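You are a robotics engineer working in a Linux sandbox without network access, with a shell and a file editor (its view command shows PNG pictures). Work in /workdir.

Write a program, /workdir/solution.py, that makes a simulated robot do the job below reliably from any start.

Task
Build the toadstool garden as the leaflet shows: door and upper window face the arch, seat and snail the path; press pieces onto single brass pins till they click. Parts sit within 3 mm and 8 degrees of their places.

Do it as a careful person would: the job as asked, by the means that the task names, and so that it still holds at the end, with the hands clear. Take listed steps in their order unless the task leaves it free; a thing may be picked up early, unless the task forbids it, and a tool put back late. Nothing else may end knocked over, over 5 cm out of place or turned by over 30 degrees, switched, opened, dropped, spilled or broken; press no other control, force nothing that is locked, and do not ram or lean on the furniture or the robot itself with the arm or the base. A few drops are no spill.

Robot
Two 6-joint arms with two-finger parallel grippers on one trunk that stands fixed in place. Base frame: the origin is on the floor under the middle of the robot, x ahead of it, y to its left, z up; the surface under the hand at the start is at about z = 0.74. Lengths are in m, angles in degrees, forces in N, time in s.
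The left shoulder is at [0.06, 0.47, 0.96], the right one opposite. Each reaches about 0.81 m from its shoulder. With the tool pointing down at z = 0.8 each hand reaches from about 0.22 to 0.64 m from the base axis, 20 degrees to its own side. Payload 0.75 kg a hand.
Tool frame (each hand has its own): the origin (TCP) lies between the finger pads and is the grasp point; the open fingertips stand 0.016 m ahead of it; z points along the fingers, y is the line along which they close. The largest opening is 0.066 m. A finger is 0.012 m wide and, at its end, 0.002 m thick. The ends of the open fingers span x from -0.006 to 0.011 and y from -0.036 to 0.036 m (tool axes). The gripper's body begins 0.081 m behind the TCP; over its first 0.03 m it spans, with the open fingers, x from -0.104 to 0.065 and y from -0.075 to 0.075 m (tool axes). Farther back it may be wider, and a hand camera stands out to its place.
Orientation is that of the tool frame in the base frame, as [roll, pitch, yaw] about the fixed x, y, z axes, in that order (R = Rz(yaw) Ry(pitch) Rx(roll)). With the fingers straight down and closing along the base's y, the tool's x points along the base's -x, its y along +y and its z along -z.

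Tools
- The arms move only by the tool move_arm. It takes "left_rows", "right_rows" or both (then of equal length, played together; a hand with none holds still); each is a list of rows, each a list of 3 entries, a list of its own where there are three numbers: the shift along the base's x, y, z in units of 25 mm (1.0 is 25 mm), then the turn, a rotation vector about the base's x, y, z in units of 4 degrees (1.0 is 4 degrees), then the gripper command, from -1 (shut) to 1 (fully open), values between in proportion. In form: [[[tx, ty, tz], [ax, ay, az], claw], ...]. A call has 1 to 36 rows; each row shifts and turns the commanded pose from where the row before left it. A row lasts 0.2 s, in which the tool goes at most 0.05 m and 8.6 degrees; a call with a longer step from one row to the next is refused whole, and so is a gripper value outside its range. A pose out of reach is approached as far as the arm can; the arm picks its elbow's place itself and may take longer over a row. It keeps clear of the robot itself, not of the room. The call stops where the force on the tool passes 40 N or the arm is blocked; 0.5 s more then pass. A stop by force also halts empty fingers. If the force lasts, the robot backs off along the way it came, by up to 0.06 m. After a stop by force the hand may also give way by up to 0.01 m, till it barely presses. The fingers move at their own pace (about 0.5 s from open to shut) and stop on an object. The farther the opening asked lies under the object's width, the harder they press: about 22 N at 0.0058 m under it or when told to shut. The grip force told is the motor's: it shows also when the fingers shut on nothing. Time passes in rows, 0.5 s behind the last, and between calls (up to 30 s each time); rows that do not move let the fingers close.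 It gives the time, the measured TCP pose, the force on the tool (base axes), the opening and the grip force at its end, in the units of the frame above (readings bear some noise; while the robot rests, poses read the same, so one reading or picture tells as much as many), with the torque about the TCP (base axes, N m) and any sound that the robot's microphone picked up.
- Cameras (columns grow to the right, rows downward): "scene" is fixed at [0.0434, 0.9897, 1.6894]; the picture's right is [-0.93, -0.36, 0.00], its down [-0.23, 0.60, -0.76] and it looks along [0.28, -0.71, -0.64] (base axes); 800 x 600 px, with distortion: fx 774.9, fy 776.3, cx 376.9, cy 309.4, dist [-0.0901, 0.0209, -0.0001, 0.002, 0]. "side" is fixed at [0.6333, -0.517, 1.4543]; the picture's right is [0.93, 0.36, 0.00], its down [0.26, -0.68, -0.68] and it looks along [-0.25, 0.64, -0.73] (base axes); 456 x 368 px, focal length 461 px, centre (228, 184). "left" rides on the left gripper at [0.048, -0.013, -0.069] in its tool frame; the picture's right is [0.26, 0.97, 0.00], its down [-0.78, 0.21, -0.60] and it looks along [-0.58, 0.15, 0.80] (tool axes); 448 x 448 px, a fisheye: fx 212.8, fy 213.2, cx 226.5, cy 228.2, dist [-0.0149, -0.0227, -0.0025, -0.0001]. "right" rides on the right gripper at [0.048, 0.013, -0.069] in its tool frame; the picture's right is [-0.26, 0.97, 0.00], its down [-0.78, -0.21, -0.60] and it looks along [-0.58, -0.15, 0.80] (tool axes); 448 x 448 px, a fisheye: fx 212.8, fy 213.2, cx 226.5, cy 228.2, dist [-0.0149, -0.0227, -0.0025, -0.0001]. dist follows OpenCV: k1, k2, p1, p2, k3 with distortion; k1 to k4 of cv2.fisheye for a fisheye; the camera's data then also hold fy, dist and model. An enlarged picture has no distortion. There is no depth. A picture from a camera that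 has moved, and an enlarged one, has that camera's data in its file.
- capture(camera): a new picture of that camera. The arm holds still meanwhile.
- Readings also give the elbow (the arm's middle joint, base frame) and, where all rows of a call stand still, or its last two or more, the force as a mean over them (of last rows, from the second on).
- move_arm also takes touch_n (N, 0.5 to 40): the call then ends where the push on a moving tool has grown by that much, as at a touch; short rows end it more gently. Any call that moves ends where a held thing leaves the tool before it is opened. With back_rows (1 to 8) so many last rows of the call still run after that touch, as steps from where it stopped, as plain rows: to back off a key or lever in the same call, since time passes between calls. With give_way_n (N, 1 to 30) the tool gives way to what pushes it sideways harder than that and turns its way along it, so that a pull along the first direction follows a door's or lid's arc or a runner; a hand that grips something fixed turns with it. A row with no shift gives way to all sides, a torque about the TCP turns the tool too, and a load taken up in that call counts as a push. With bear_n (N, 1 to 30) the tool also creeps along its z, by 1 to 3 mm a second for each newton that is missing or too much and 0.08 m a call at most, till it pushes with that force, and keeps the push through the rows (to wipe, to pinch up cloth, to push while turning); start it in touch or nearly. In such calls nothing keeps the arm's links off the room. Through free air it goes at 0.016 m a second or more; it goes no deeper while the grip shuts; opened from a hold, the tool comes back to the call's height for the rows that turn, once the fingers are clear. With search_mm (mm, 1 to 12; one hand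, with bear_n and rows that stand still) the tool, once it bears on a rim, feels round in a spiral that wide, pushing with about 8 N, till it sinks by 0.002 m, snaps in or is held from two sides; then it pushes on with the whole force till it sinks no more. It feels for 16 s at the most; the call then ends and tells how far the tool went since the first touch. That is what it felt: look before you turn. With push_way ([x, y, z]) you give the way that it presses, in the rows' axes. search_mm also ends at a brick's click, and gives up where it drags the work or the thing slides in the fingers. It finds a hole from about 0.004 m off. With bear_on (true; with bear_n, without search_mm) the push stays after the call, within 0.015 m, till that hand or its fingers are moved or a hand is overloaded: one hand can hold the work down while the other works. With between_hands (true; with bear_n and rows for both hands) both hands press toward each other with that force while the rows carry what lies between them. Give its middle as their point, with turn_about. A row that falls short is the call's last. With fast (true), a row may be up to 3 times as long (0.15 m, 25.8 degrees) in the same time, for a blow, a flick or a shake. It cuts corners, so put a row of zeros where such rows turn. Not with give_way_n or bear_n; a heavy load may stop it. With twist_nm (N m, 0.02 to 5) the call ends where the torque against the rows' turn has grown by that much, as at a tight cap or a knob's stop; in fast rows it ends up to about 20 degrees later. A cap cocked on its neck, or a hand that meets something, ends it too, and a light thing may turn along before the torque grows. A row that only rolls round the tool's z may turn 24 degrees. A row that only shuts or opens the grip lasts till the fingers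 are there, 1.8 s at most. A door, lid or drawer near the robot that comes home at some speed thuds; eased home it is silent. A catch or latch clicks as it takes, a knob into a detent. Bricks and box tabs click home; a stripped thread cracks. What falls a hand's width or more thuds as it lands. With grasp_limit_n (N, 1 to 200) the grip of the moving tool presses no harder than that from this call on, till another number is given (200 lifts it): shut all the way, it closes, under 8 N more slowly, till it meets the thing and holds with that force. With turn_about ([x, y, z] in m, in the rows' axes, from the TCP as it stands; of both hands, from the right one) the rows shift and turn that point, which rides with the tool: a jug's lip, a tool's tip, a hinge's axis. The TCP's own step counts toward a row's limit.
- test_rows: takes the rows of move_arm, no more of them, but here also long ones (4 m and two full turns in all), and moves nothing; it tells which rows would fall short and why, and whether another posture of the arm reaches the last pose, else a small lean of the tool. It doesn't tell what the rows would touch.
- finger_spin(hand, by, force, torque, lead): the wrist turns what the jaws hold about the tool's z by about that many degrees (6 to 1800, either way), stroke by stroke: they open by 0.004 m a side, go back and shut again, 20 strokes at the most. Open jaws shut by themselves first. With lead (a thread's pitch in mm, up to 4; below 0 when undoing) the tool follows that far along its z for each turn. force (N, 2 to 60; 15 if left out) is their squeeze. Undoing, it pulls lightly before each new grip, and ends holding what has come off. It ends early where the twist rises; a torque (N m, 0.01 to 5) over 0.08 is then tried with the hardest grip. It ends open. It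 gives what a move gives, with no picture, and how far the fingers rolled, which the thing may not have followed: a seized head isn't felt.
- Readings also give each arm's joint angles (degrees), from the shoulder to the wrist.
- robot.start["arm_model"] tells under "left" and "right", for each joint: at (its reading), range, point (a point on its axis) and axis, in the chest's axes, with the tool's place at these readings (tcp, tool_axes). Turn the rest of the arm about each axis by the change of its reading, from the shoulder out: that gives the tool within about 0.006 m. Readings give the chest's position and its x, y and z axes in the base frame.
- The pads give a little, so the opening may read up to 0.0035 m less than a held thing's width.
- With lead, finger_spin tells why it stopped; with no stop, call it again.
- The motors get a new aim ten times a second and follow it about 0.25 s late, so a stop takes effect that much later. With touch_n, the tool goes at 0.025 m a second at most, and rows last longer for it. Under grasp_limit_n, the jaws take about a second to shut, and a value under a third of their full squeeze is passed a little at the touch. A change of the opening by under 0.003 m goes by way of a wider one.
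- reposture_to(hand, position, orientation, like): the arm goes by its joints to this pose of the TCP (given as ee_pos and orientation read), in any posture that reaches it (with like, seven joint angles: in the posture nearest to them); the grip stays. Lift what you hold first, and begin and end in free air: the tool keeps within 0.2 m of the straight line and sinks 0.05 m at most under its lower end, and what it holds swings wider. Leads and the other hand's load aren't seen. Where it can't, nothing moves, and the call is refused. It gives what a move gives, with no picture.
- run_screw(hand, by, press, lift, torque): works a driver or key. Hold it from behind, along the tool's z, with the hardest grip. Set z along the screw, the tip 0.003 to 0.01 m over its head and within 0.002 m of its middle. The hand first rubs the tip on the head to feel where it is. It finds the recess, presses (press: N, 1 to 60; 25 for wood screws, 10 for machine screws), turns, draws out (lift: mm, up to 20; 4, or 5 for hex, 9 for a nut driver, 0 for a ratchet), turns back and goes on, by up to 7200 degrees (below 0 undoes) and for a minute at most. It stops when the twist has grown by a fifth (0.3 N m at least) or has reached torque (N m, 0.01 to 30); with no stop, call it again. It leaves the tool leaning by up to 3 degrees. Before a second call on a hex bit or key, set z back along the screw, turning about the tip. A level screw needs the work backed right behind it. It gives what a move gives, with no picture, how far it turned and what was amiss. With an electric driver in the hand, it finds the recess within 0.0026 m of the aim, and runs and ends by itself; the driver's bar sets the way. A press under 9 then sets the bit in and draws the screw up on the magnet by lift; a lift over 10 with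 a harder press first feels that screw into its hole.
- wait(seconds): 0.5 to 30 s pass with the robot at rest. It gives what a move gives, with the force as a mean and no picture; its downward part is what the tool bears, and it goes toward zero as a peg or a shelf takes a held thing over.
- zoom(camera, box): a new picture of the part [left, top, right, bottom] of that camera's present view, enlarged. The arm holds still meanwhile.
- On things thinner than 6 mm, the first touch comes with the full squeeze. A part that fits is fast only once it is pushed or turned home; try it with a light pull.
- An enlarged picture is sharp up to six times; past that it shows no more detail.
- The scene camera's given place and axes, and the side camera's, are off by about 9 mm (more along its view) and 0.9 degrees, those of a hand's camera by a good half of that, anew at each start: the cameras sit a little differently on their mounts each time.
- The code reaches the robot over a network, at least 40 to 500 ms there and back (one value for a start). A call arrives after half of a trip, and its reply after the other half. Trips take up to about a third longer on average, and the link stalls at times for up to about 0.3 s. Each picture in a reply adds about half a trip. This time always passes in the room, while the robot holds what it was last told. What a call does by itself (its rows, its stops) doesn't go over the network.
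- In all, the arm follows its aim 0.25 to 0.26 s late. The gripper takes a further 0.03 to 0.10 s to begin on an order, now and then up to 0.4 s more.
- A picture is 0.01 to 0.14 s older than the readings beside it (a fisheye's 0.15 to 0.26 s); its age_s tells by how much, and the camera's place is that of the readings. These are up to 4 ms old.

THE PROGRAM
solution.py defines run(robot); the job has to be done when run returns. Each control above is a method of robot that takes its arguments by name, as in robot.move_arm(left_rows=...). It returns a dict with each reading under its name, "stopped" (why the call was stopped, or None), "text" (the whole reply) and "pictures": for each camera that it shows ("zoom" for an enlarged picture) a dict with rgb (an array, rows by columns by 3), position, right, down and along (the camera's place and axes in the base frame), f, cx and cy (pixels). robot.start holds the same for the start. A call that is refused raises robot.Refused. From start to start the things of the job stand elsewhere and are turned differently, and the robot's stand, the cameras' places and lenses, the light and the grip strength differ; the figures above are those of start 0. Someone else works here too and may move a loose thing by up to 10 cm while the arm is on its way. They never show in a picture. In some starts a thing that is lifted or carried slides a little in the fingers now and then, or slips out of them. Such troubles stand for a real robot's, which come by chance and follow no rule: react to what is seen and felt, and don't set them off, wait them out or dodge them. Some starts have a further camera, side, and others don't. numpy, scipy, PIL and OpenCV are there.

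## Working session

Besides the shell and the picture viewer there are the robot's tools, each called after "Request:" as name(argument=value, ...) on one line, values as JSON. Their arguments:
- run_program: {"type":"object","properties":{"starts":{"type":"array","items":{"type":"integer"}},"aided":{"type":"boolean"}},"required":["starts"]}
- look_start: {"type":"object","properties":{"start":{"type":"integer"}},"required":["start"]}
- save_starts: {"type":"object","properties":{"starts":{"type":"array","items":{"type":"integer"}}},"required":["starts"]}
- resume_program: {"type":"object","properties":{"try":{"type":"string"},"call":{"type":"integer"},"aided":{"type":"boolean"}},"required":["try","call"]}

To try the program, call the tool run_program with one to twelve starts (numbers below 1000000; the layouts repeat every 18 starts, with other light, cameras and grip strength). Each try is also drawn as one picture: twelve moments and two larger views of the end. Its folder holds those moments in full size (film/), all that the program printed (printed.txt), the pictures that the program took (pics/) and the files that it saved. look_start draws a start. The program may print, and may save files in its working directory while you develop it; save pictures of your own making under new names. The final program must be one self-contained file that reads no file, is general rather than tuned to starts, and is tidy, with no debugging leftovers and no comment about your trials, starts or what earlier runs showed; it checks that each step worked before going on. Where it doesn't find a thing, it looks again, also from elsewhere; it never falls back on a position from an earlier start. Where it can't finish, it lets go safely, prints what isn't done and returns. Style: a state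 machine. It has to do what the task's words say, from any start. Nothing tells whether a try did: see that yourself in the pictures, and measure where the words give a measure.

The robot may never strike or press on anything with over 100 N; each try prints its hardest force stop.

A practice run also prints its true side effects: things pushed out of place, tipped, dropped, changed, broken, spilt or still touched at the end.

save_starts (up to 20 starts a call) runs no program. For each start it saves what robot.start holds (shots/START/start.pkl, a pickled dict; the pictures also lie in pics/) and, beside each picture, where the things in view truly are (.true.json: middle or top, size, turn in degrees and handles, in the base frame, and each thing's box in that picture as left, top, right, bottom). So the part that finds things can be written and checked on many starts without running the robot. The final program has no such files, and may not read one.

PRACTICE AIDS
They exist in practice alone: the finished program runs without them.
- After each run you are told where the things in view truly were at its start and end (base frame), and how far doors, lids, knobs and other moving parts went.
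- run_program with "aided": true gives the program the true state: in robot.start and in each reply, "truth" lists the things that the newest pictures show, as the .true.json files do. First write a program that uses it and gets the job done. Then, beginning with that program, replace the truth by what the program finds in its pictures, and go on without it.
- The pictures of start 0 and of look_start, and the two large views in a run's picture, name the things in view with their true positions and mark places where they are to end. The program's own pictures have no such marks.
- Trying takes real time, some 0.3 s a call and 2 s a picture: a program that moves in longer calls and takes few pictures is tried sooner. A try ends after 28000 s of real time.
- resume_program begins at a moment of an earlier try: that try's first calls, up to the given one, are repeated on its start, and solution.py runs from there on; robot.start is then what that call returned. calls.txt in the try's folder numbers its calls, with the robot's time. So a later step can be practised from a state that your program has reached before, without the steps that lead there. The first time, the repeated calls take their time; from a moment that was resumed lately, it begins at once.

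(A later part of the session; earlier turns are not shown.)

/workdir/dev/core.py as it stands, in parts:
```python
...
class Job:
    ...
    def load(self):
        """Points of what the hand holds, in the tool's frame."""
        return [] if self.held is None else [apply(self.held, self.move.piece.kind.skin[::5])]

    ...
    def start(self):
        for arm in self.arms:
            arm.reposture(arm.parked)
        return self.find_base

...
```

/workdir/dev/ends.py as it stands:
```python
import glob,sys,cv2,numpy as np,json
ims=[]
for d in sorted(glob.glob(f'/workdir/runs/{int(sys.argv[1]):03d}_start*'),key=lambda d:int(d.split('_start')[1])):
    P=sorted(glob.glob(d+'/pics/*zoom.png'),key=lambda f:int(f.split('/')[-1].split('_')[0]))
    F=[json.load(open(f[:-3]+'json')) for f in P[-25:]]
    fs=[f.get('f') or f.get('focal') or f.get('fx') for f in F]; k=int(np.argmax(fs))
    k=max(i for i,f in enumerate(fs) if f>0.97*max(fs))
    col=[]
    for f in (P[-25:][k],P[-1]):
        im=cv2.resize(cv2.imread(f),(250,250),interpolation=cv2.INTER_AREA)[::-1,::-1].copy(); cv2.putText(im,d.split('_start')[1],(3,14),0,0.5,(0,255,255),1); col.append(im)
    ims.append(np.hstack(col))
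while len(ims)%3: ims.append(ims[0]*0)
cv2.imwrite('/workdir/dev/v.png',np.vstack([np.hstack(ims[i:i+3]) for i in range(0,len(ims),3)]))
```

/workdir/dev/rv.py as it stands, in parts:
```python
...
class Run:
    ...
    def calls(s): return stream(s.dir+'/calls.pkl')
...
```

Request:
run_program(starts=[188,189,190,191,192,193,194,195,196])

```text
start 188: the program ran to its end; ended at 1355 s after 789 calls; force stops 1, the hardest at 40 N; side effects: none; picture: runs/047_start188/film.png
truly, at the start (base frame, m): garden base middle [0.47, -0.099, 0.753], turned -89.0 degrees; picket fence middle [0.542, -0.284, 0.755], turned -153.0 degrees; picket fence middle [0.605, -0.135, 0.755], turned -176.0 degrees; picket fence middle [0.68, -0.268, 0.755], turned 84.0 degrees; picket fence middle [0.723, -0.301, 0.755], turned -50.0 degrees; rose arch middle [0.594, -0.203, 0.768], turned -75.0 degrees; blue garden seat middle [0.586, -0.341, 0.755], turned -130.0 degrees; orange snail middle [0.486, -0.277, 0.756], turned 51.0 degrees; battery tea light middle [0.292, 0.161, 0.757], turned -133.0 degrees; lower cottage storey middle [0.397, 0.143, 0.763], turned -67.0 degrees; upper cottage storey middle [0.485, 0.142, 0.767], turned -110.0 degrees; red cottage roof middle [0.585, 0.13, 0.771], turned -92.0 degrees; stone well middle [0.357, -0.252, 0.75], turned -85.0 degrees; tiny yellow toadstool middle [0.427, -0.266, 0.758], turned -28.0 degrees; tiny purple toadstool middle [0.326, -0.172, 0.758], turned -133.0 degrees; tiny orange toadstool middle [0.282, -0.25, 0.758], turned 111.0 degrees
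truly, at the end (base frame, m): garden base middle [0.469, -0.1, 0.753], turned -89.0 degrees; picket fence middle [0.434, -0.206, 0.773], turned -179.0 degrees; picket fence middle [0.397, -0.046, 0.773], turned -89.0 degrees; picket fence middle [0.431, 0.005, 0.773], turned 0.0 degrees; picket fence middle [0.399, -0.156, 0.773], turned -89.0 degrees; rose arch middle [0.398, -0.101, 0.786], turned -88.0 degrees; blue garden seat middle [0.436, -0.134, 0.773], turned -179.0 degrees; orange snail middle [0.487, -0.196, 0.774], turned -89.0 degrees; battery tea light middle [0.501, -0.099, 0.775], turned -138.0 degrees; lower cottage storey middle [0.5, -0.1, 0.781], turned -89.0 degrees; upper cottage storey middle [0.5, -0.1, 0.824], turned -89.0 degrees; red cottage roof middle [0.5, -0.1, 0.872], turned -152.0 degrees; stone well middle [0.436, -0.174, 0.768], turned -22.0 degrees; tiny yellow toadstool middle [0.478, -0.028, 0.776], turned -75.0 degrees; tiny purple toadstool middle [0.432, -0.031, 0.776], turned -96.0 degrees; tiny orange toadstool middle [0.478, -0.155, 0.776], turned -101.0 degrees
trouble: the arm was stopped: stopped in row 1 (right hand): the force on the tool passed its limit at 40 N (the readings are from after the stop); the commanded pose is now the measured one
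the garden is built

start 189: the program ran to its end; ended at 1037 s after 794 calls; force stops 0; side effects: none; picture: runs/047_start189/film.png
truly, at the start (base frame, m): garden base middle [0.487, 0.029, 0.753], turned -91.0 degrees; picket fence middle [0.636, -0.174, 0.755], turned 133.0 degrees; picket fence middle [0.666, -0.268, 0.755], turned -4.0 degrees; picket fence middle [0.572, -0.173, 0.755], turned 78.0 degrees; picket fence middle [0.295, -0.042, 0.755], turned -167.0 degrees; rose arch middle [0.52, -0.203, 0.768], turned -97.0 degrees; blue garden seat middle [0.317, -0.089, 0.755], turned 160.0 degrees; orange snail middle [0.352, -0.029, 0.756], turned 7.0 degrees; battery tea light middle [0.311, 0.178, 0.757], turned -77.0 degrees; lower cottage storey middle [0.392, 0.223, 0.763], turned -172.0 degrees; upper cottage storey middle [0.648, 0.039, 0.767], turned -15.0 degrees; red cottage roof middle [0.603, 0.245, 0.771], turned 165.0 degrees; stone well middle [0.433, -0.233, 0.75], turned -1.0 degrees; tiny yellow toadstool middle [0.404, -0.18, 0.758], turned -163.0 degrees; tiny purple toadstool middle [0.355, -0.261, 0.758], turned -136.0 degrees; tiny orange toadstool middle [0.282, 0.115, 0.758], turned 80.0 degrees
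truly, at the end (base frame, m): garden base middle [0.487, 0.029, 0.753], turned -91.0 degrees; picket fence middle [0.452, 0.136, 0.773], turned -1.0 degrees; picket fence middle [0.415, -0.025, 0.773], turned 89.0 degrees; picket fence middle [0.417, 0.085, 0.773], turned 89.0 degrees; picket fence middle [0.45, -0.076, 0.773], turned 179.0 degrees; rose arch middle [0.416, 0.03, 0.786], turned -91.0 degrees; blue garden seat middle [0.454, -0.004, 0.773], turned 180.0 degrees; orange snail middle [0.503, -0.067, 0.774], turned -91.0 degrees; battery tea light middle [0.519, 0.029, 0.775], turned -1.0 degrees; lower cottage storey middle [0.518, 0.029, 0.781], turned -91.0 degrees; upper cottage storey middle [0.518, 0.028, 0.824], turned -93.0 degrees; red cottage roof middle [0.518, 0.029, 0.872], turned 165.0 degrees; stone well middle [0.452, -0.043, 0.768], turned 14.0 degrees; tiny yellow toadstool middle [0.498, 0.101, 0.776], turned -116.0 degrees; tiny purple toadstool middle [0.452, 0.1, 0.776], turned -106.0 degrees; tiny orange toadstool middle [0.494, -0.026, 0.776], turned -127.0 degrees
the garden is built

start 190: the program ran to its end; ended at 1117 s after 765 calls; force stops 0; side effects: none; picture: runs/047_start190/film.png
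truly, at the start (base frame, m): garden base middle [0.482, -0.088, 0.753], turned -90.0 degrees; picket fence middle [0.509, -0.318, 0.755], turned -105.0 degrees; picket fence middle [0.423, -0.258, 0.755], turned 13.0 degrees; picket fence middle [0.32, -0.272, 0.755], turned -53.0 degrees; picket fence middle [0.605, -0.162, 0.755], turned 128.0 degrees; rose arch middle [0.546, -0.304, 0.768], turned -91.0 degrees; blue garden seat middle [0.594, -0.345, 0.755], turned 129.0 degrees; orange snail middle [0.292, -0.003, 0.756], turned 14.0 degrees; battery tea light middle [0.326, -0.069, 0.757], turned 159.0 degrees; lower cottage storey middle [0.389, 0.119, 0.763], turned -83.0 degrees; upper cottage storey middle [0.482, 0.116, 0.767], turned -98.0 degrees; red cottage roof middle [0.587, 0.139, 0.771], turned -88.0 degrees; stone well middle [0.276, 0.054, 0.75], turned 3.0 degrees; tiny yellow toadstool middle [0.274, -0.141, 0.758], turned 120.0 degrees; tiny purple toadstool middle [0.291, -0.198, 0.758], turned 33.0 degrees; tiny orange toadstool middle [0.326, -0.336, 0.758], turned 174.0 degrees
truly, at the end (base frame, m): garden base middle [0.482, -0.088, 0.753], turned -90.0 degrees; picket fence middle [0.411, -0.143, 0.773], turned -90.0 degrees; picket fence middle [0.41, -0.034, 0.773], turned 90.0 degrees; picket fence middle [0.445, -0.195, 0.773], turned 180.0 degrees; picket fence middle [0.445, 0.018, 0.773], turned 180.0 degrees; rose arch middle [0.41, -0.089, 0.786], turned -90.0 degrees; blue garden seat middle [0.448, -0.121, 0.773], turned 180.0 degrees; orange snail middle [0.498, -0.185, 0.774], turned -90.0 degrees; battery tea light middle [0.514, -0.088, 0.775], turned 112.0 degrees; lower cottage storey middle [0.514, -0.087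, 0.781], turned -90.0 degrees; upper cottage storey middle [0.514, -0.088, 0.824], turned -90.0 degrees; red cottage roof middle [0.514, -0.088, 0.872], turned -134.0 degrees; stone well middle [0.448, -0.161, 0.768], turned 1.0 degrees; tiny yellow toadstool middle [0.492, -0.016, 0.776], turned 134.0 degrees; tiny purple toadstool middle [0.446, -0.018, 0.776], turned 21.0 degrees; tiny orange toadstool middle [0.49, -0.143, 0.776], turned 121.0 degrees
trouble: the yellow toadstool is not where it was
the garden is built

start 191: the program ran to its end; ended at 1259 s after 828 calls; force stops 0; side effects: none; picture: runs/047_start191/film.png
truly, at the start (base frame, m): garden base middle [0.482, 0.112, 0.753], turned -90.0 degrees; picket fence middle [0.583, -0.14, 0.755], turned -18.0 degrees; picket fence middle [0.6, 0.216, 0.755], turned -100.0 degrees; picket fence middle [0.488, -0.123, 0.755], turned 110.0 degrees; picket fence middle [0.638, 0.105, 0.755], turned 90.0 degrees; rose arch middle [0.557, -0.075, 0.768], turned -79.0 degrees; blue garden seat middle [0.653, -0.074, 0.755], turned -179.0 degrees; orange snail middle [0.438, -0.055, 0.756], turned 91.0 degrees; battery tea light middle [0.286, 0.133, 0.757], turned -168.0 degrees; lower cottage storey middle [0.412, 0.32, 0.763], turned -73.0 degrees; upper cottage storey middle [0.533, 0.307, 0.767], turned -98.0 degrees; red cottage roof middle [0.653, 0.315, 0.771], turned -86.0 degrees; stone well middle [0.289, 0.06, 0.75], turned 59.0 degrees; tiny yellow toadstool middle [0.308, -0.042, 0.758], turned 88.0 degrees; tiny purple toadstool middle [0.363, 0.065, 0.758], turned 83.0 degrees; tiny orange toadstool middle [0.297, 0.202, 0.758], turned -56.0 degrees
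truly, at the end (base frame, m): garden base middle [0.482, 0.112, 0.753], turned -90.0 degrees; picket fence middle [0.411, 0.057, 0.773], turned 89.0 degrees; picket fence middle [0.411, 0.168, 0.773], turned -90.0 degrees; picket fence middle [0.445, 0.006, 0.773], turned 0.0 degrees; picket fence middle [0.445, 0.218, 0.773], turned 0.0 degrees; rose arch middle [0.41, 0.113, 0.786], turned -90.0 degrees; blue garden seat middle [0.449, 0.079, 0.773], turned 180.0 degrees; orange snail middle [0.499, 0.016, 0.774], turned -90.0 degrees; battery tea light middle [0.514, 0.113, 0.775], turned -168.0 degrees; lower cottage storey middle [0.513, 0.113, 0.781], turned -91.0 degrees; upper cottage storey middle [0.512, 0.113, 0.824], turned -89.0 degrees; red cottage roof middle [0.512, 0.114, 0.872], turned -116.0 degrees; stone well middle [0.448, 0.039, 0.768], turned 37.0 degrees; tiny yellow toadstool middle [0.491, 0.184, 0.776], turned 122.0 degrees; tiny purple toadstool middle [0.445, 0.182, 0.776], turned -4.0 degrees; tiny orange toadstool middle [0.49, 0.057, 0.776], turned 20.0 degrees
trouble: the well is not where it was
the garden is built

start 192: the program ran to its end; ended at 1197 s after 789 calls; force stops 0; side effects: none; picture: runs/047_start192/film.png
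truly, at the start (base frame, m): garden base middle [0.512, -0.039, 0.753], turned -86.0 degrees; picket fence middle [0.687, -0.158, 0.755], turned 135.0 degrees; picket fence middle [0.519, -0.221, 0.755], turned -40.0 degrees; picket fence middle [0.571, -0.283, 0.755], turned -33.0 degrees; picket fence middle [0.355, -0.192, 0.755], turned -116.0 degrees; rose arch middle [0.569, -0.214, 0.768], turned -82.0 degrees; blue garden seat middle [0.421, -0.29, 0.755], turned -148.0 degrees; orange snail middle [0.343, -0.271, 0.756], turned 111.0 degrees; battery tea light middle [0.425, 0.219, 0.757], turned -105.0 degrees; lower cottage storey middle [0.44, 0.142, 0.763], turned -81.0 degrees; upper cottage storey middle [0.539, 0.192, 0.767], turned -115.0 degrees; red cottage roof middle [0.643, 0.173, 0.771], turned -85.0 degrees; stone well middle [0.343, -0.117, 0.75], turned -141.0 degrees; tiny yellow toadstool middle [0.618, -0.207, 0.758], turned -145.0 degrees; tiny purple toadstool middle [0.416, -0.222, 0.758], turned -105.0 degrees; tiny orange toadstool middle [0.664, -0.049, 0.758], turned 140.0 degrees
truly, at the end (base frame, m): garden base middle [0.512, -0.039, 0.753], turned -86.0 degrees; picket fence middle [0.468, 0.064, 0.773], turned -176.0 degrees; picket fence middle [0.445, -0.099, 0.773], turned 94.0 degrees; picket fence middle [0.483, -0.148, 0.773], turned 4.0 degrees; picket fence middle [0.437, 0.01, 0.773], turned -86.0 degrees; rose arch middle [0.441, -0.044, 0.786], turned -87.0 degrees; blue garden seat middle [0.481, -0.075, 0.773], turned -177.0 degrees; orange snail middle [0.535, -0.134, 0.774], turned -87.0 degrees; battery tea light middle [0.543, -0.036, 0.775], turned -145.0 degrees; lower cottage storey middle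 [0.543, -0.036, 0.781], turned -86.0 degrees; upper cottage storey middle [0.542, -0.036, 0.824], turned -84.0 degrees; red cottage roof middle [0.542, -0.036, 0.872], turned -124.0 degrees; stone well middle [0.483, -0.114, 0.768], turned -85.0 degrees; tiny yellow toadstool middle [0.516, 0.033, 0.776], turned -148.0 degrees; tiny purple toadstool middle [0.471, 0.028, 0.776], turned -99.0 degrees; tiny orange toadstool middle [0.524, -0.093, 0.776], turned -161.0 degrees
the garden is built

start 193: the program ran to its end; ended at 993 s after 751 calls; force stops 0; side effects: none; picture: runs/047_start193/film.png
truly, at the start (base frame, m): garden base middle [0.479, -0.103, 0.753], turned -90.0 degrees; picket fence middle [0.516, -0.335, 0.755], turned -52.0 degrees; picket fence middle [0.355, -0.292, 0.755], turned -130.0 degrees; picket fence middle [0.621, -0.01, 0.755], turned 50.0 degrees; picket fence middle [0.623, -0.151, 0.755], turned 107.0 degrees; rose arch middle [0.616, -0.267, 0.768], turned -106.0 degrees; blue garden seat middle [0.756, -0.343, 0.755], turned -6.0 degrees; orange snail middle [0.61, -0.354, 0.756], turned -20.0 degrees; battery tea light middle [0.338, 0.018, 0.757], turned 7.0 degrees; lower cottage storey middle [0.405, 0.097, 0.763], turned -75.0 degrees; upper cottage storey middle [0.485, 0.142, 0.767], turned -110.0 degrees; red cottage roof middle [0.582, 0.112, 0.771], turned -90.0 degrees; stone well middle [0.298, -0.333, 0.75], turned 117.0 degrees; tiny yellow toadstool middle [0.278, -0.054, 0.758], turned -95.0 degrees; tiny purple toadstool middle [0.462, -0.305, 0.758], turned -178.0 degrees; tiny orange toadstool middle [0.278, -0.147, 0.758], turned -57.0 degrees
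truly, at the end (base frame, m): garden base middle [0.479, -0.103, 0.753], turned -90.0 degrees; picket fence middle [0.408, -0.158, 0.773], turned -90.0 degrees; picket fence middle [0.442, -0.209, 0.773], turned 180.0 degrees; picket fence middle [0.443, 0.003, 0.773], turned -1.0 degrees; picket fence middle [0.408, -0.048, 0.773], turned 89.0 degrees; rose arch middle [0.408, -0.103, 0.786], turned -91.0 degrees; blue garden seat middle [0.446, -0.137, 0.773], turned 180.0 degrees; orange snail middle [0.495, -0.2, 0.774], turned -91.0 degrees; battery tea light middle [0.51, -0.104, 0.775], turned -7.0 degrees; lower cottage storey middle [0.51, -0.104, 0.781], turned -90.0 degrees; upper cottage storey middle [0.509, -0.105, 0.824], turned -90.0 degrees; red cottage roof middle [0.509, -0.105, 0.872], turned -134.0 degrees; stone well middle [0.445, -0.176, 0.768], turned 178.0 degrees; tiny yellow toadstool middle [0.489, -0.031, 0.776], turned -161.0 degrees; tiny purple toadstool middle [0.443, -0.033, 0.776], turned -118.0 degrees; tiny orange toadstool middle [0.487, -0.158, 0.776], turned 108.0 degrees
the garden is built

start 194: the program ran to its end; ended at 1061 s after 800 calls; force stops 0; side effects: none; picture: runs/047_start194/film.png
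truly, at the start (base frame, m): garden base middle [0.482, -0.088, 0.753], turned -90.0 degrees; picket fence middle [0.309, -0.157, 0.755], turned 32.0 degrees; picket fence middle [0.291, -0.359, 0.755], turned -83.0 degrees; picket fence middle [0.327, -0.225, 0.755], turned 164.0 degrees; picket fence middle [0.576, -0.327, 0.755], turned 103.0 degrees; rose arch middle [0.52, -0.254, 0.768], turned -53.0 degrees; blue garden seat middle [0.448, -0.258, 0.755], turned 84.0 degrees; orange snail middle [0.621, -0.096, 0.756], turned -125.0 degrees; battery tea light middle [0.373, -0.292, 0.757], turned -99.0 degrees; lower cottage storey middle [0.318, 0.158, 0.763], turned 153.0 degrees; upper cottage storey middle [0.468, 0.104, 0.767], turned -108.0 degrees; red cottage roof middle [0.619, 0.131, 0.771], turned -90.0 degrees; stone well middle [0.628, -0.148, 0.75], turned 74.0 degrees; tiny yellow toadstool middle [0.607, -0.233, 0.758], turned -94.0 degrees; tiny purple toadstool middle [0.296, -0.105, 0.758], turned -156.0 degrees; tiny orange toadstool middle [0.289, -0.299, 0.758], turned 145.0 degrees
truly, at the end (base frame, m): garden base middle [0.482, -0.088, 0.753], turned -90.0 degrees; picket fence middle [0.446, -0.194, 0.773], turned 0.0 degrees; picket fence middle [0.446, 0.018, 0.773], turned -1.0 degrees; picket fence middle [0.411, -0.144, 0.773], turned -90.0 degrees; picket fence middle [0.41, -0.033, 0.773], turned 90.0 degrees; rose arch middle [0.41, -0.088, 0.786], turned 90.0 degrees; blue garden seat middle [0.449, -0.121, 0.773], turned -179.0 degrees; orange snail middle [0.499, -0.184, 0.774], turned -90.0 degrees; battery tea light middle [0.514, -0.087, 0.775], turned -25.0 degrees; lower cottage storey middle [0.513, -0.088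, 0.781], turned -89.0 degrees; upper cottage storey middle [0.514, -0.089, 0.824], turned -90.0 degrees; red cottage roof middle [0.514, -0.089, 0.872], turned -136.0 degrees; stone well middle [0.448, -0.161, 0.768], turned 137.0 degrees; tiny yellow toadstool middle [0.491, -0.016, 0.776], turned -93.0 degrees; tiny purple toadstool middle [0.446, -0.018, 0.776], turned 158.0 degrees; tiny orange toadstool middle [0.49, -0.143, 0.776], turned 106.0 degrees
the garden is built

start 195: the program ran to its end; ended at 1324 s after 846 calls; force stops 0; side effects: none; picture: runs/047_start195/film.png
truly, at the start (base frame, m): garden base middle [0.479, 0.022, 0.753], turned -91.0 degrees; picket fence middle [0.575, -0.24, 0.755], turned 113.0 degrees; picket fence middle [0.62, -0.138, 0.755], turned -90.0 degrees; picket fence middle [0.341, 0.011, 0.755], turned 44.0 degrees; picket fence middle [0.295, -0.126, 0.755], turned 90.0 degrees; rose arch middle [0.513, -0.151, 0.768], turned -78.0 degrees; blue garden seat middle [0.334, -0.151, 0.755], turned -69.0 degrees; orange snail middle [0.433, -0.138, 0.756], turned -174.0 degrees; battery tea light middle [0.322, 0.169, 0.757], turned -87.0 degrees; lower cottage storey middle [0.407, 0.197, 0.763], turned -75.0 degrees; upper cottage storey middle [0.474, 0.274, 0.767], turned -101.0 degrees; red cottage roof middle [0.626, 0.228, 0.771], turned -87.0 degrees; stone well middle [0.525, -0.228, 0.75], turned 145.0 degrees; tiny yellow toadstool middle [0.646, -0.199, 0.758], turned 83.0 degrees; tiny purple toadstool middle [0.578, -0.156, 0.758], turned -84.0 degrees; tiny orange toadstool middle [0.424, -0.193, 0.758], turned 169.0 degrees
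truly, at the end (base frame, m): garden base middle [0.479, 0.022, 0.753], turned -91.0 degrees; picket fence middle [0.407, -0.033, 0.773], turned 89.0 degrees; picket fence middle [0.444, 0.128, 0.773], turned 0.0 degrees; picket fence middle [0.441, -0.084, 0.773], turned -1.0 degrees; picket fence middle [0.408, 0.077, 0.773], turned 89.0 degrees; rose arch middle [0.408, 0.022, 0.786], turned -91.0 degrees; blue garden seat middle [0.445, -0.011, 0.773], turned -180.0 degrees; orange snail middle [0.494, -0.075, 0.774], turned -90.0 degrees; battery tea light middle [0.51, 0.022, 0.775], turned 5.0 degrees; lower cottage storey middle [0.51, 0.022, 0.781], turned -91.0 degrees; upper cottage storey middle [0.51, 0.023, 0.824], turned -90.0 degrees; red cottage roof middle [0.51, 0.023, 0.872], turned -102.0 degrees; stone well middle [0.444, -0.051, 0.768], turned -150.0 degrees; tiny yellow toadstool middle [0.489, 0.094, 0.776], turned 101.0 degrees; tiny purple toadstool middle [0.443, 0.092, 0.776], turned -89.0 degrees; tiny orange toadstool middle [0.486, -0.033, 0.776], turned -102.0 degrees
trouble: the lower storey is not where it was
the garden is built

start 196: the program ran to its end; ended at 1096 s after 868 calls; force stops 0; side effects: none; picture: runs/047_start196/film.png
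truly, at the start (base frame, m): garden base middle [0.491, 0.017, 0.753], turned -90.0 degrees; picket fence middle [0.332, -0.107, 0.755], turned 147.0 degrees; picket fence middle [0.344, -0.178, 0.755], turned 60.0 degrees; picket fence middle [0.266, -0.149, 0.755], turned 102.0 degrees; picket fence middle [0.692, -0.231, 0.755], turned 81.0 degrees; rose arch middle [0.54, -0.154, 0.768], turned -57.0 degrees; blue garden seat middle [0.626, 0.117, 0.755], turned -65.0 degrees; orange snail middle [0.439, -0.217, 0.756], turned 94.0 degrees; battery tea light middle [0.356, 0.109, 0.757], turned 70.0 degrees; lower cottage storey middle [0.405, 0.212, 0.763], turned -77.0 degrees; upper cottage storey middle [0.485, 0.242, 0.767], turned -110.0 degrees; red cottage roof middle [0.589, 0.236, 0.771], turned -88.0 degrees; stone well middle [0.642, -0.1, 0.75], turned 138.0 degrees; tiny yellow toadstool middle [0.412, -0.15, 0.758], turned -176.0 degrees; tiny purple toadstool middle [0.372, -0.252, 0.758], turned 11.0 degrees; tiny orange toadstool middle [0.591, -0.183, 0.758], turned 101.0 degrees
truly, at the end (base frame, m): garden base middle [0.491, 0.017, 0.753], turned -90.0 degrees; picket fence middle [0.42, -0.038, 0.773], turned -90.0 degrees; picket fence middle [0.455, -0.089, 0.773], turned 0.0 degrees; picket fence middle [0.42, 0.072, 0.773], turned -90.0 degrees; picket fence middle [0.454, 0.123, 0.773], turned 0.0 degrees; rose arch middle [0.42, 0.017, 0.786], turned -90.0 degrees; blue garden seat middle [0.458, -0.016, 0.773], turned -180.0 degrees; orange snail middle [0.508, -0.079, 0.774], turned -90.0 degrees; battery tea light middle [0.522, 0.017, 0.775], turned 43.0 degrees; lower cottage storey middle [0.524, 0.018, 0.781],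 turned -90.0 degrees; upper cottage storey middle [0.523, 0.018, 0.824], turned -89.0 degrees; red cottage roof middle [0.523, 0.019, 0.872], turned -132.0 degrees; stone well middle [0.457, -0.056, 0.768], turned 151.0 degrees; tiny yellow toadstool middle [0.501, 0.089, 0.776], turned 105.0 degrees; tiny purple toadstool middle [0.455, 0.087, 0.776], turned -46.0 degrees; tiny orange toadstool middle [0.499, -0.038, 0.776], turned 163.0 degrees
the garden is built
```

```bash
cd /workdir && python dev/ends.py 047; grep -n -i "stop" runs/047_start188/calls.txt | head -5 | cut -c1-250; head -c 600 runs/047_start188/calls.txt; ls runs/047_start188 runs/047_start188/pics | head -20; cat dev/replay.py
```

```text
1 2.1 s reposture_to
2 3.5 s reposture_to
3 7.7 s move_arm
4 8.2 s zoom
5 12.6 s move_arm
6 16.7 s move_arm
7 17.1 s zoom
8 20.1 s move_arm
9 20.6 s zoom
10 24.6 s move_arm
11 25.1 s zoom
12 30.6 s move_arm
13 31.1 s zoom
14 36.0 s move_arm
15 36.5 s zoom
16 41.3 s move_arm
17 41.8 s zoom
18 46.2 s move_arm
19 46.8 s zoom
20 52.5 s move_arm
21 53.0 s zoom
22 58.2 s move_arm
23 58.7 s zoom
24 63.2 s move_arm
25 63.6 s zoom
26 68.7 s move_arm
27 69.2 s zoom
28 77.5 s move_arm
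29 82.2 s move_arm
30 82.6 s zoom
31 87.8 s move_arm
32 88.3 s zoom
33 93.9 s move_arm
34 94.4 s zoom
35 99.0 s move_arm
runs/047_start188:
calls.txt
film
film.png
pics
printed.txt
solution.py

runs/047_start188/pics:
000_left.json
000_left.png
000_right.json
000_right.png
000_scene.json
000_scene.png
000_side.json
000_side.png
005_zoom.json
005_zoom.png
009_zoom.json
"""replays the looking part of an unaided run on its saved pictures"""
from t1 import *
import core,glob,json
class Replay:
    def __init__(s,run,start):
        s.dir=glob.glob(f'/workdir/runs/{run:03d}_start{start}')[0]
        s.job=Job(types.SimpleNamespace(start=pickle.load(open(f'/workdir/shots/{start}/start.pkl','rb'))))
        s.N=sorted(int(f.split('/')[-1].split('_')[0]) for f in glob.glob(s.dir+'/pics/*zoom.json')); s.k=0
        s.job.go=lambda *a,**k: None
        for a in s.job.arms: a.snap=lambda point,half,a=a: s.snap(a); a.reposture=lambda t:None
    def snap(s,a,opening=FULL_OPENING):
        n=s.N[s.k]; s.k+=1; J=json.load(open(f'{s.dir}/pics/{n:03d}_zoom.json')); J['rgb']=cv2.imread(f'{s.dir}/pics/{n:03d}_zoom.png')[...,::-1]
        a.read_joints=a.solve(camplace(J)@inv(a.told_mount))
        p=Picture(J,a.tool@a.mount,a.gain,[Solid('black',apply(inv(a.mount),p*MM)/MM) for p in finger_points(opening)]); p.n=n; return p
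    def seek(s,n): s.k=s.N.index(n)
if __name__=='__main__':
    r=Replay(int(sys.argv[1]),int(sys.argv[2])); j=r.job; plain=core.calibrate
    def loud(sightings,base):
        place,misfit=plain(sightings,base); print('misfit',misfit,len(sightings),place[:3,3],yaw_of(place)/DEG)
        print(' '.join(f"{a.side[0]}{norm(e[:3])/MM:.1f}/{norm(e[3:])/DEG:.2f}" for a,q,c in sightings for e in [gap(a.forward(q+a.offsets)@a.mount,place@c)])); return place,misfit
    core.calibrate=loud
    for _ in range(3):
        try: j.find_base(); print(r.N[r.k]); j.calibrate(); break
        except Trouble as t: print(t)
```

View /workdir/dev/v.png

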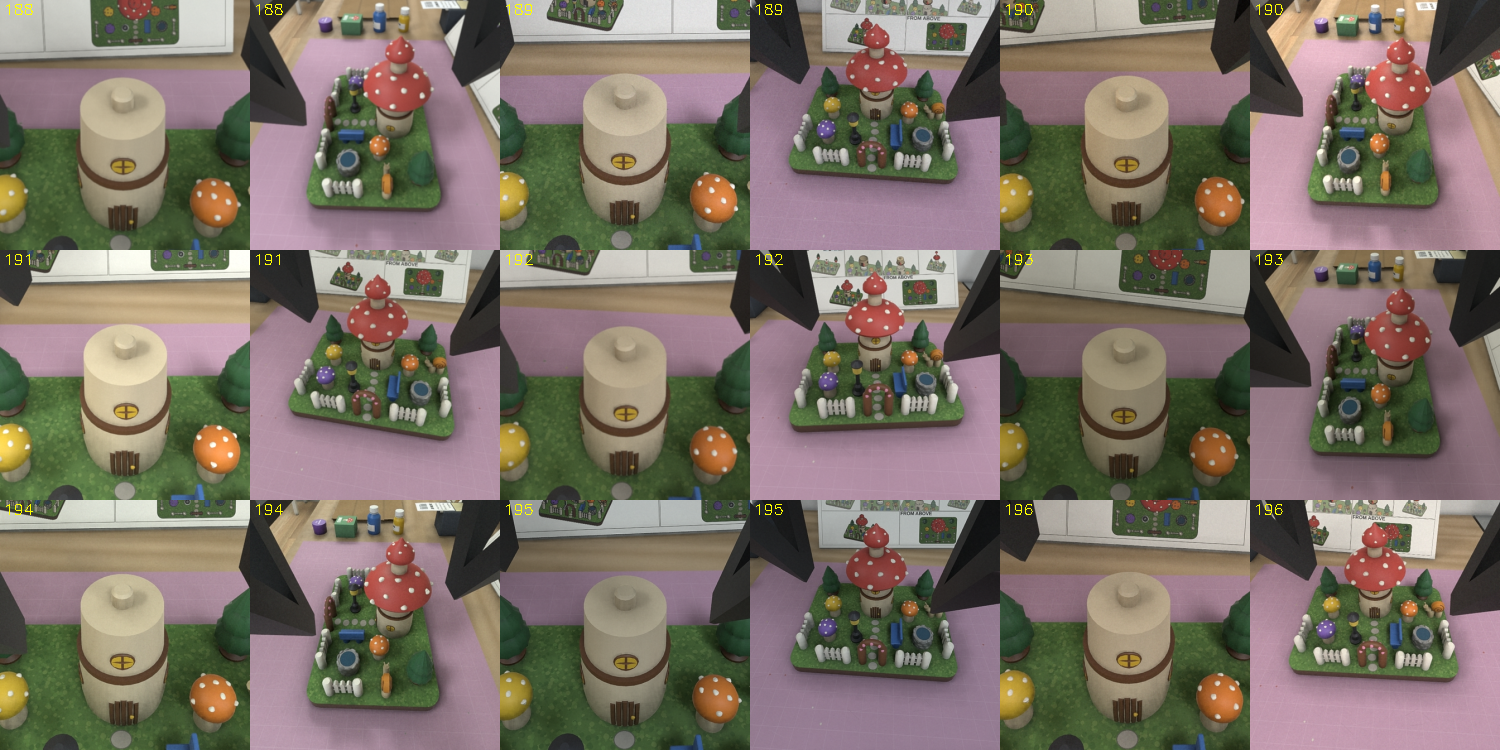

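```bash
cd /workdir && python - <<'E'
L=[l.split() for l in open('runs/047_start188/calls.txt')]
s=''.join('z' if l[3]=='zoom' else 'm' for l in L)
import re
for m in re.finditer(r'(m{1,2}z){9,}',s): print(m.start()+1,m.end())
print([ (i,len(x.group())) for x in re.finditer(r'm{14,}',s) for i in [x.start()+1]])
E
cat /tmp/sheet.py
```

```text
2 92
333 374
[(199, 15), (268, 15), (321, 14), (475, 16), (506, 14), (568, 18), (657, 15), (735, 17)]
import sys,cv2,numpy as np
d=sys.argv[1]; ims=[]
for n in sys.argv[2:]:
    im=cv2.resize(cv2.imread(f'{d}/pics/{int(n):03d}_zoom.png'),(370,370),interpolation=cv2.INTER_AREA)[::-1,::-1].copy(); cv2.putText(im,n,(3,14),0,0.5,(0,255,255),1); ims.append(im)
while len(ims)%4: ims.append(ims[0]*0)
cv2.imwrite('/workdir/dev/v.png',np.vstack([np.hstack(ims[i:i+4]) for i in range(0,len(ims),4)]))
```

```bash
cd /workdir && sed -n 316,338p runs/047_start188/calls.txt | tr '\n' ';'; ls runs/047_start188/pics | grep png | awk -F_ '$1>280 && $1<420' | tr '\n' ' '
```

```text
316 591.7 s move_arm;317 592.3 s zoom;318 594.6 s move_arm;319 598.4 s move_arm;320 599.0 s zoom;321 600.5 s move_arm;322 601.6 s move_arm;323 602.8 s move_arm;324 604.1 s move_arm;325 605.2 s move_arm;326 606.4 s move_arm;327 607.5 s move_arm;328 608.8 s move_arm;329 610.0 s move_arm;330 611.2 s move_arm;331 612.6 s move_arm;332 614.0 s move_arm;333 615.9 s move_arm;334 619.4 s move_arm;335 619.9 s zoom;336 623.7 s move_arm;337 624.3 s zoom;338 628.5 s move_arm;290_zoom.png 295_zoom.png 298_zoom.png 308_zoom.png 310_zoom.png 327_zoom.png 332_zoom.png 336_zoom.png 345_zoom.png 347_zoom.png 358_zoom.png 363_zoom.png 366_zoom.png 382_zoom.png 384_zoom.png 386_zoom.png 388_zoom.png 390_zoom.png 392_zoom.png 395_zoom.png 397_zoom.png 399_zoom.png 401_zoom.png 404_zoom.png 406_zoom.png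 408_zoom.png 410_zoom.png 413_zoom.png 415_zoom.png 417_zoom.png 419_zoom.png 
```

```bash
cd /workdir && python /tmp/sheet.py runs/047_start188 363 366 382 384 && python - <<'E'
import json,numpy as np,sys
for n in (363,366,382):
    J=json.load(open(f'/workdir/runs/047_start188/pics/{n}_zoom.json')); print(n,{k:np.round(J[k],3).tolist() for k in ('position','along')})
E
```

```text
363 {'position': [0.443, -0.222, 0.921], 'along': [-0.011, 0.689, -0.725]}
366 {'position': [0.23, -0.357, 0.904], 'along': [0.571, 0.197, -0.797]}
382 {'position': [0.284, -0.445, 1.057], 'along': [0.184, 0.638, -0.748]}
```

View /workdir/dev/v.png

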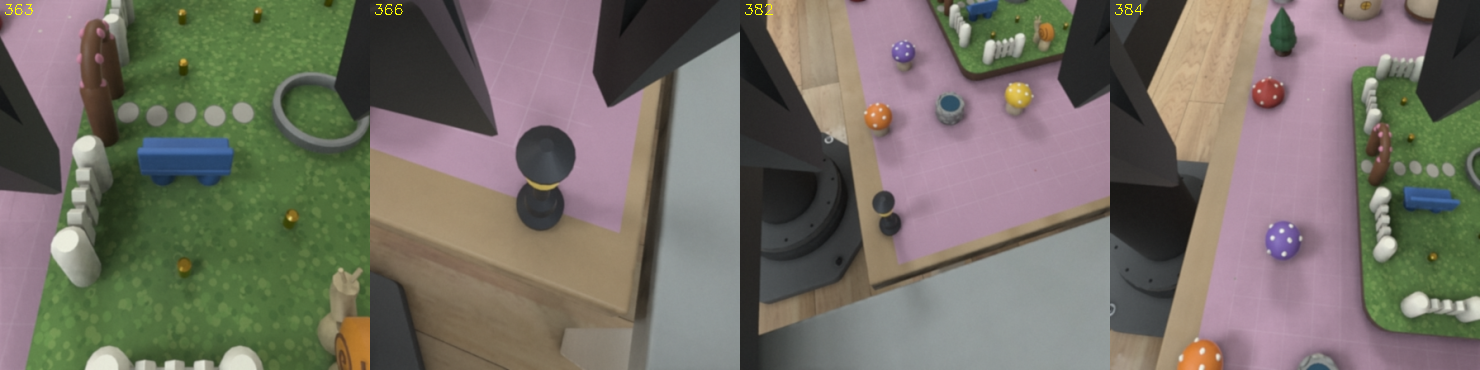

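```bash
cd /workdir && cat > solution.py <<'E'
import numpy as np
def show(tag, r):
    print(tag, r['right_ee_pos'], r['right_orientation'], 'F', r['right_ft_force'], 'T', r['right_ft_torque'], 'q', r['right_joint angles'], r.get('stopped'))
def run(robot):
    show('at', robot.start)
    robot.capture(camera='scene')
    robot.zoom(camera='scene', box=[500, 60, 800, 330])
    try: robot.capture(camera='side')
    except robot.Refused: pass
    robot.capture(camera='right')
    for dz in (4, 4, 4, 4, 4, 4, -4, -4, -4, -4, -4, -4, -2):
        r = robot.move_arm(right_rows=[[[0, 0, dz / 25], [0, 0, 0], 0.0]]); show(dz, r)
        if r['stopped']: break
E
```

```text
(no output)
```

Request:
resume_program(try="047_start188", call=332)

```text
start 188: the program ran to its end; ended at 633 s after 17 calls; force stops 1, the hardest at 40 N; side effects: none; picture: runs/048_start188/film.png
truly, at the start (base frame, m): garden base middle [0.47, -0.099, 0.753], turned -89.0 degrees; picket fence middle [0.542, -0.284, 0.755], turned -153.0 degrees; picket fence middle [0.605, -0.135, 0.755], turned -176.0 degrees; picket fence middle [0.68, -0.268, 0.755], turned 84.0 degrees; picket fence middle [0.723, -0.301, 0.755], turned -50.0 degrees; rose arch middle [0.594, -0.203, 0.768], turned -75.0 degrees; blue garden seat middle [0.586, -0.341, 0.755], turned -130.0 degrees; orange snail middle [0.486, -0.277, 0.756], turned 51.0 degrees; battery tea light middle [0.292, 0.161, 0.757], turned -133.0 degrees; lower cottage storey middle [0.397, 0.143, 0.763], turned -67.0 degrees; upper cottage storey middle [0.485, 0.142, 0.767], turned -110.0 degrees; red cottage roof middle [0.585, 0.13, 0.771], turned -92.0 degrees; stone well middle [0.357, -0.252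, 0.75], turned -85.0 degrees; tiny yellow toadstool middle [0.427, -0.266, 0.758], turned -28.0 degrees; tiny purple toadstool middle [0.326, -0.172, 0.758], turned -133.0 degrees; tiny orange toadstool middle [0.282, -0.25, 0.758], turned 111.0 degrees
truly, at the end (base frame, m): garden base middle [0.47, -0.099, 0.753], turned -89.0 degrees; picket fence middle [0.436, -0.206, 0.773], turned -179.0 degrees; picket fence middle [0.398, -0.045, 0.773], turned -88.0 degrees; picket fence middle [0.432, 0.006, 0.773], turned 1.0 degrees; picket fence middle [0.4, -0.155, 0.773], turned -89.0 degrees; rose arch middle [0.399, -0.1, 0.786], turned -88.0 degrees; blue garden seat middle [0.437, -0.133, 0.773], turned -179.0 degrees; orange snail middle [0.489, -0.195, 0.774], turned -88.0 degrees; battery tea light middle [0.292, 0.161, 0.757], turned -133.0 degrees; lower cottage storey middle [0.397, 0.143, 0.763], turned -67.0 degrees; upper cottage storey middle [0.485, 0.142, 0.767], turned -110.0 degrees; red cottage roof middle [0.585, 0.13, 0.771], turned -92.0 degrees; stone well middle [0.357, -0.252, 0.75], turned -85.0 degrees; tiny yellow toadstool middle [0.427, -0.266, 0.758], turned -28.0 degrees; tiny purple toadstool middle [0.326, -0.172, 0.758], turned -133.0 degrees; tiny orange toadstool middle [0.282, -0.25, 0.758], turned 111.0 degrees
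at [0.2756, -0.3424, 0.7646] [179.4, 1.7, -148.1] F [-0.5, -0.1, 1.7] T [-0.04, 0.09, -0.12] q [30.1, 12.9, 0.0, 143.5, 1.6, 22.0, -3.4] None
4 [0.2747, -0.3433, 0.7657] [179.4, 1.3, -148.0] F [2.3, 2.3, -4.6] T [0.1, -0.1, -0.02] q [30.1, 12.6, 0.0, 143.5, 1.6, 22.6, -3.3] None
4 [0.2744, -0.3436, 0.7702] [179.4, 1.3, -148.0] F [2.7, 1.4, -4.7] T [0.07, -0.08, -0.04] q [30.1, 11.6, 0.0, 143.6, 1.5, 23.7, -3.3] None
4 [0.2736, -0.3438, 0.7729] [179.4, 1.1, -148.0] F [1.2, 0.8, -5.2] T [0.07, -0.03, 0.0] q [30.1, 10.9, 0.0, 143.6, 1.5, 24.6, -3.3] None
4 [0.2736, -0.3439, 0.7774] [179.4, 1.1, -147.9] F [1.5, 0.8, -5.3] T [0.07, -0.06, 0.01] q [30.1, 9.9, 0.0, 143.6, 1.4, 25.5, -3.3] None
4 [0.2727, -0.3443, 0.7807] [179.4, 0.9, -148.0] F [0.5, -0.3, -5.9] T [0.04, -0.04, 0.02] q [30.1, 9.1, 0.0, 143.5, 1.4, 26.5, -3.2] None
4 [0.2721, -0.3447, 0.7846] [179.4, 0.8, -147.9] F [-0.5, -0.9, -5.4] T [0.04, -0.1, 0.04] q [30.1, 8.2, 0.0, 143.5, 1.3, 27.6, -3.2] None
-4 [0.2744, -0.3433, 0.7846] [179.4, 1.5, -148.1] F [-2.5, -2.4, 2.3] T [-0.03, 0.11, 0.03] q [30.1, 8.2, 0.0, 143.5, 1.3, 26.9, -3.0] None
-4 [0.2752, -0.3429, 0.7815] [179.5, 1.6, -148.1] F [-1.8, -1.3, 2.7] T [-0.05, 0.08, 0.02] q [30.1, 9.0, 0.0, 143.5, 1.3, 26.0, -3.0] None
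-4 [0.2756, -0.3427, 0.7774] [179.5, 1.6, -148.1] F [-1.2, -2.3, 2.3] T [-0.04, 0.08, 0.05] q [30.1, 9.9, 0.0, 143.4, 1.3, 25.1, -3.0] None
-4 [0.2763, -0.3424, 0.7737] [179.5, 1.8, -148.1] F [-0.6, -0.2, 2.5] T [-0.07, 0.06, 0.0] q [30.1, 10.8, 0.0, 143.4, 1.3, 24.1, -3.1] None
-4 [0.277, -0.342, 0.7705] [179.5, 1.9, -148.1] F [-0.4, -0.1, 3.1] T [-0.06, 0.08, 0.02] q [30.1, 11.6, 0.0, 143.4, 1.4, 23.2, -3.1] None
-4 [0.277, -0.3418, 0.7664] [179.5, 2.0, -148.1] F [0.3, 1.2, 3.7] T [-0.03, 0.08, -0.05] q [30.1, 12.5, 0.0, 143.5, 1.4, 22.1, -3.2] None
-2 [0.2769, -0.3421, 0.7643] [179.5, 1.9, -148.1] F [-0.3, 1.1, 1.9] T [-0.09, 0.09, -0.04] q [30.1, 13.0, 0.0, 143.5, 1.5, 21.7, -3.2] None
```

```bash
cd /workdir && ls runs/048_start188/pics | grep png | tr '\n' ' '; python - <<'E'
import cv2,glob,numpy as np
F=sorted(glob.glob('/workdir/runs/048_start188/pics/*.png'))[-4:]
ims=[cv2.imread(f) for f in F]; ims=[cv2.resize(i,(int(i.shape[1]*450/i.shape[0]),450)) for i in ims]
cv2.imwrite('/workdir/dev/v.png',np.hstack(ims)); print(F)
E
cat > solution.py <<'E'
import numpy as np
def show(tag, r):
    print(tag, r['right_ee_pos'], r['right_orientation'], 'F', r['right_ft_force'], 'T', r['right_ft_torque'], 'q', r['right_joint angles'], r.get('stopped'))
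def run(robot):
    print(robot.start['text'][-600:])
    for dz in (-2,) * 12:
        r = robot.move_arm(right_rows=[[[0, 0, dz / 25], [0, 0, 0], 0.0]]); show(dz, r)
        if r['stopped'] or np.linalg.norm(r['right_ft_force']) > 25: break
E
```

```text
381_scene.png 382_zoom.png 383_side.png 384_right.png ['/workdir/runs/048_start188/pics/381_scene.png', '/workdir/runs/048_start188/pics/382_zoom.png', '/workdir/runs/048_start188/pics/383_side.png', '/workdir/runs/048_start188/pics/384_right.png']
```

View /workdir/dev/v.png

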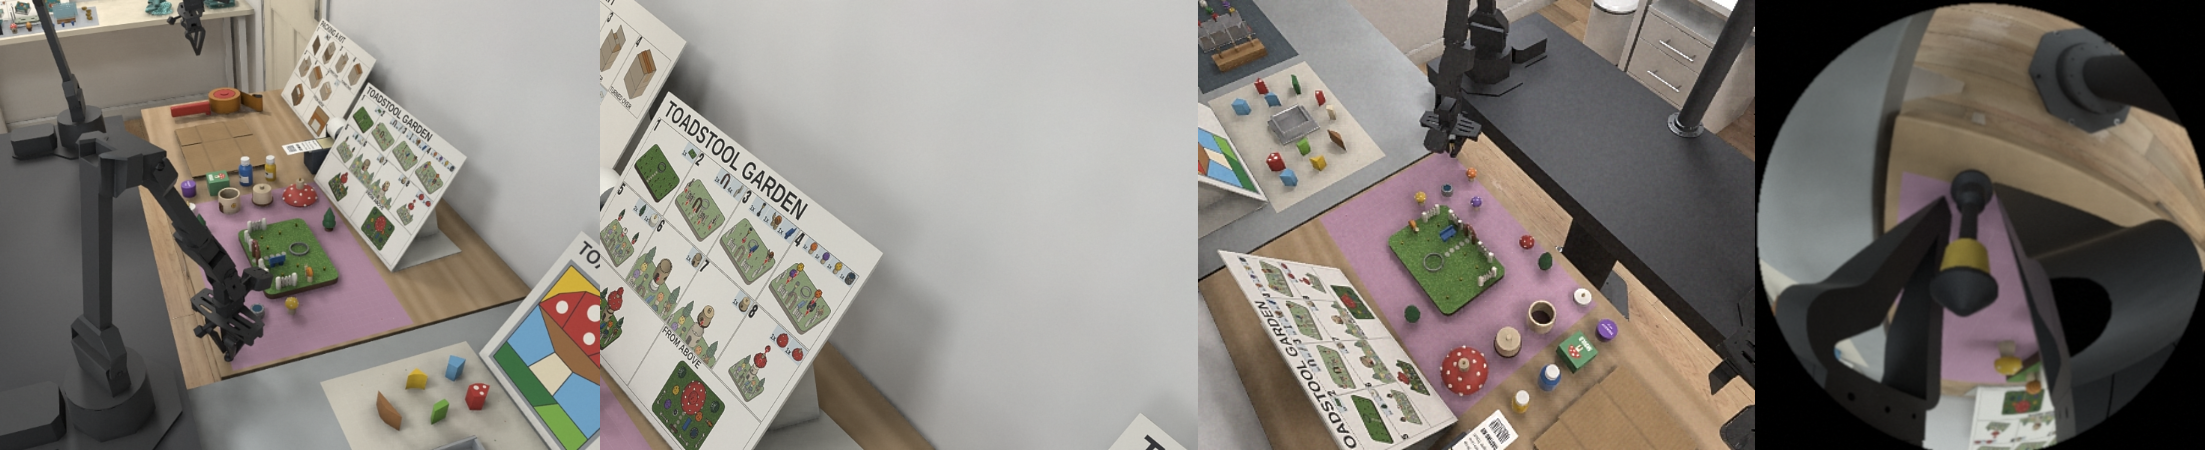

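Request:
resume_program(try="047_start188", call=332)

```text
start 188: the program ran to its end; ended at 623 s after 7 calls; force stops 0; side effects: none; picture: runs/049_start188/film.png
truly, at the start (base frame, m): garden base middle [0.47, -0.099, 0.753], turned -89.0 degrees; picket fence middle [0.542, -0.284, 0.755], turned -153.0 degrees; picket fence middle [0.605, -0.135, 0.755], turned -176.0 degrees; picket fence middle [0.68, -0.268, 0.755], turned 84.0 degrees; picket fence middle [0.723, -0.301, 0.755], turned -50.0 degrees; rose arch middle [0.594, -0.203, 0.768], turned -75.0 degrees; blue garden seat middle [0.586, -0.341, 0.755], turned -130.0 degrees; orange snail middle [0.486, -0.277, 0.756], turned 51.0 degrees; battery tea light middle [0.292, 0.161, 0.757], turned -133.0 degrees; lower cottage storey middle [0.397, 0.143, 0.763], turned -67.0 degrees; upper cottage storey middle [0.485, 0.142, 0.767], turned -110.0 degrees; red cottage roof middle [0.585, 0.13, 0.771], turned -92.0 degrees; stone well middle [0.357, -0.252, 0.75], turned -85.0 degrees; tiny yellow toadstool middle [0.427, -0.266, 0.758], turned -28.0 degrees; tiny purple toadstool middle [0.326, -0.172, 0.758], turned -133.0 degrees; tiny orange toadstool middle [0.282, -0.25, 0.758], turned 111.0 degrees
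truly, at the end (base frame, m): garden base middle [0.47, -0.099, 0.753], turned -89.0 degrees; picket fence middle [0.436, -0.206, 0.773], turned -179.0 degrees; picket fence middle [0.398, -0.045, 0.773], turned -88.0 degrees; picket fence middle [0.432, 0.006, 0.773], turned 1.0 degrees; picket fence middle [0.4, -0.155, 0.773], turned -89.0 degrees; rose arch middle [0.399, -0.1, 0.786], turned -88.0 degrees; blue garden seat middle [0.437, -0.133, 0.773], turned -179.0 degrees; orange snail middle [0.489, -0.195, 0.774], turned -88.0 degrees; battery tea light middle [0.292, 0.161, 0.757], turned -133.0 degrees; lower cottage storey middle [0.397, 0.143, 0.763], turned -67.0 degrees; upper cottage storey middle [0.485, 0.142, 0.767], turned -110.0 degrees; red cottage roof middle [0.585, 0.13, 0.771], turned -92.0 degrees; stone well middle [0.357, -0.252, 0.75], turned -85.0 degrees; tiny yellow toadstool middle [0.427, -0.266, 0.758], turned -28.0 degrees; tiny purple toadstool middle [0.326, -0.172, 0.758], turned -133.0 degrees; tiny orange toadstool middle [0.282, -0.25, 0.758], turned 111.0 degrees
0, 94.7, 1.1, 87.6, -0.3]
left_elbow: [0.0871, 0.4679, 1.265]
right_ee_pos: [0.2756, -0.3424, 0.7646]
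right_orientation: [179.4, 1.7, -148.1]
right_ft_force: [-0.5, -0.1, 1.7]
right_mean force: [-0.69, 0.35, 1.65]
right_ft_torque: [-0.04, 0.09, -0.12]
right_opening: 0.0207
right_grip_force: 0.1
right_joint angles: [30.1, 12.9, 0.0, 143.5, 1.6, 22.0, -3.4]
right_elbow: [0.168, -0.4072, 1.2389]
right joints allow a turn about the tool's z of: [180.0, -170.0]
chest position: [0.0002, 0.0001, 0.96]
chest axes: [[1.0, 0.0, 0.0], [0.0, 1.0, 0.0], [0.0, 0.0, 1.0]]
stops so far: 1, the hardest at 40 N
-2 [0.2766, -0.3418, 0.7638] [179.5, 2.0, -148.1] F [0.5, -0.1, 2.6] T [-0.04, 0.08, -0.04] q [30.1, 13.1, 0.0, 143.5, 1.6, 21.5, -3.4] None
-2 [0.2768, -0.3416, 0.7626] [179.5, 2.1, -148.1] F [0.4, -0.6, 3.3] T [-0.03, 0.09, -0.03] q [30.1, 13.3, 0.0, 143.6, 1.7, 21.1, -3.4] None
-2 [0.276, -0.3423, 0.7592] [179.5, 1.8, -148.1] F [-0.6, -0.2, 3.7] T [-0.03, 0.1, -0.04] q [30.1, 14.1, 0.0, 143.6, 1.7, 20.7, -3.4] None
-2 [0.2761, -0.3423, 0.757] [179.5, 1.8, -148.1] F [-0.8, -0.5, 2.8] T [-0.05, 0.06, -0.02] q [30.1, 14.6, 0.0, 143.6, 1.7, 20.1, -3.4] None
-2 [0.2763, -0.3422, 0.7564] [179.5, 1.9, -148.1] F [-1.4, -1.4, 9.5] T [-0.05, 0.24, -0.02] q [30.1, 14.8, 0.0, 143.6, 1.7, 19.8, -3.4] None
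-2 [0.2764, -0.3422, 0.7563] [179.5, 1.9, -148.1] F [-4.1, -3.8, 17.2] T [-0.03, 0.27, -0.02] q [30.1, 14.8, 0.0, 143.6, 1.7, 19.8, -3.4] None
-2 [0.2765, -0.3423, 0.7562] [179.5, 1.9, -148.1] F [-5.1, -4.8, 28.0] T [-0.15, 0.5, -0.04] q [30.1, 14.9, 0.0, 143.6, 1.7, 19.8, -3.4] None
```

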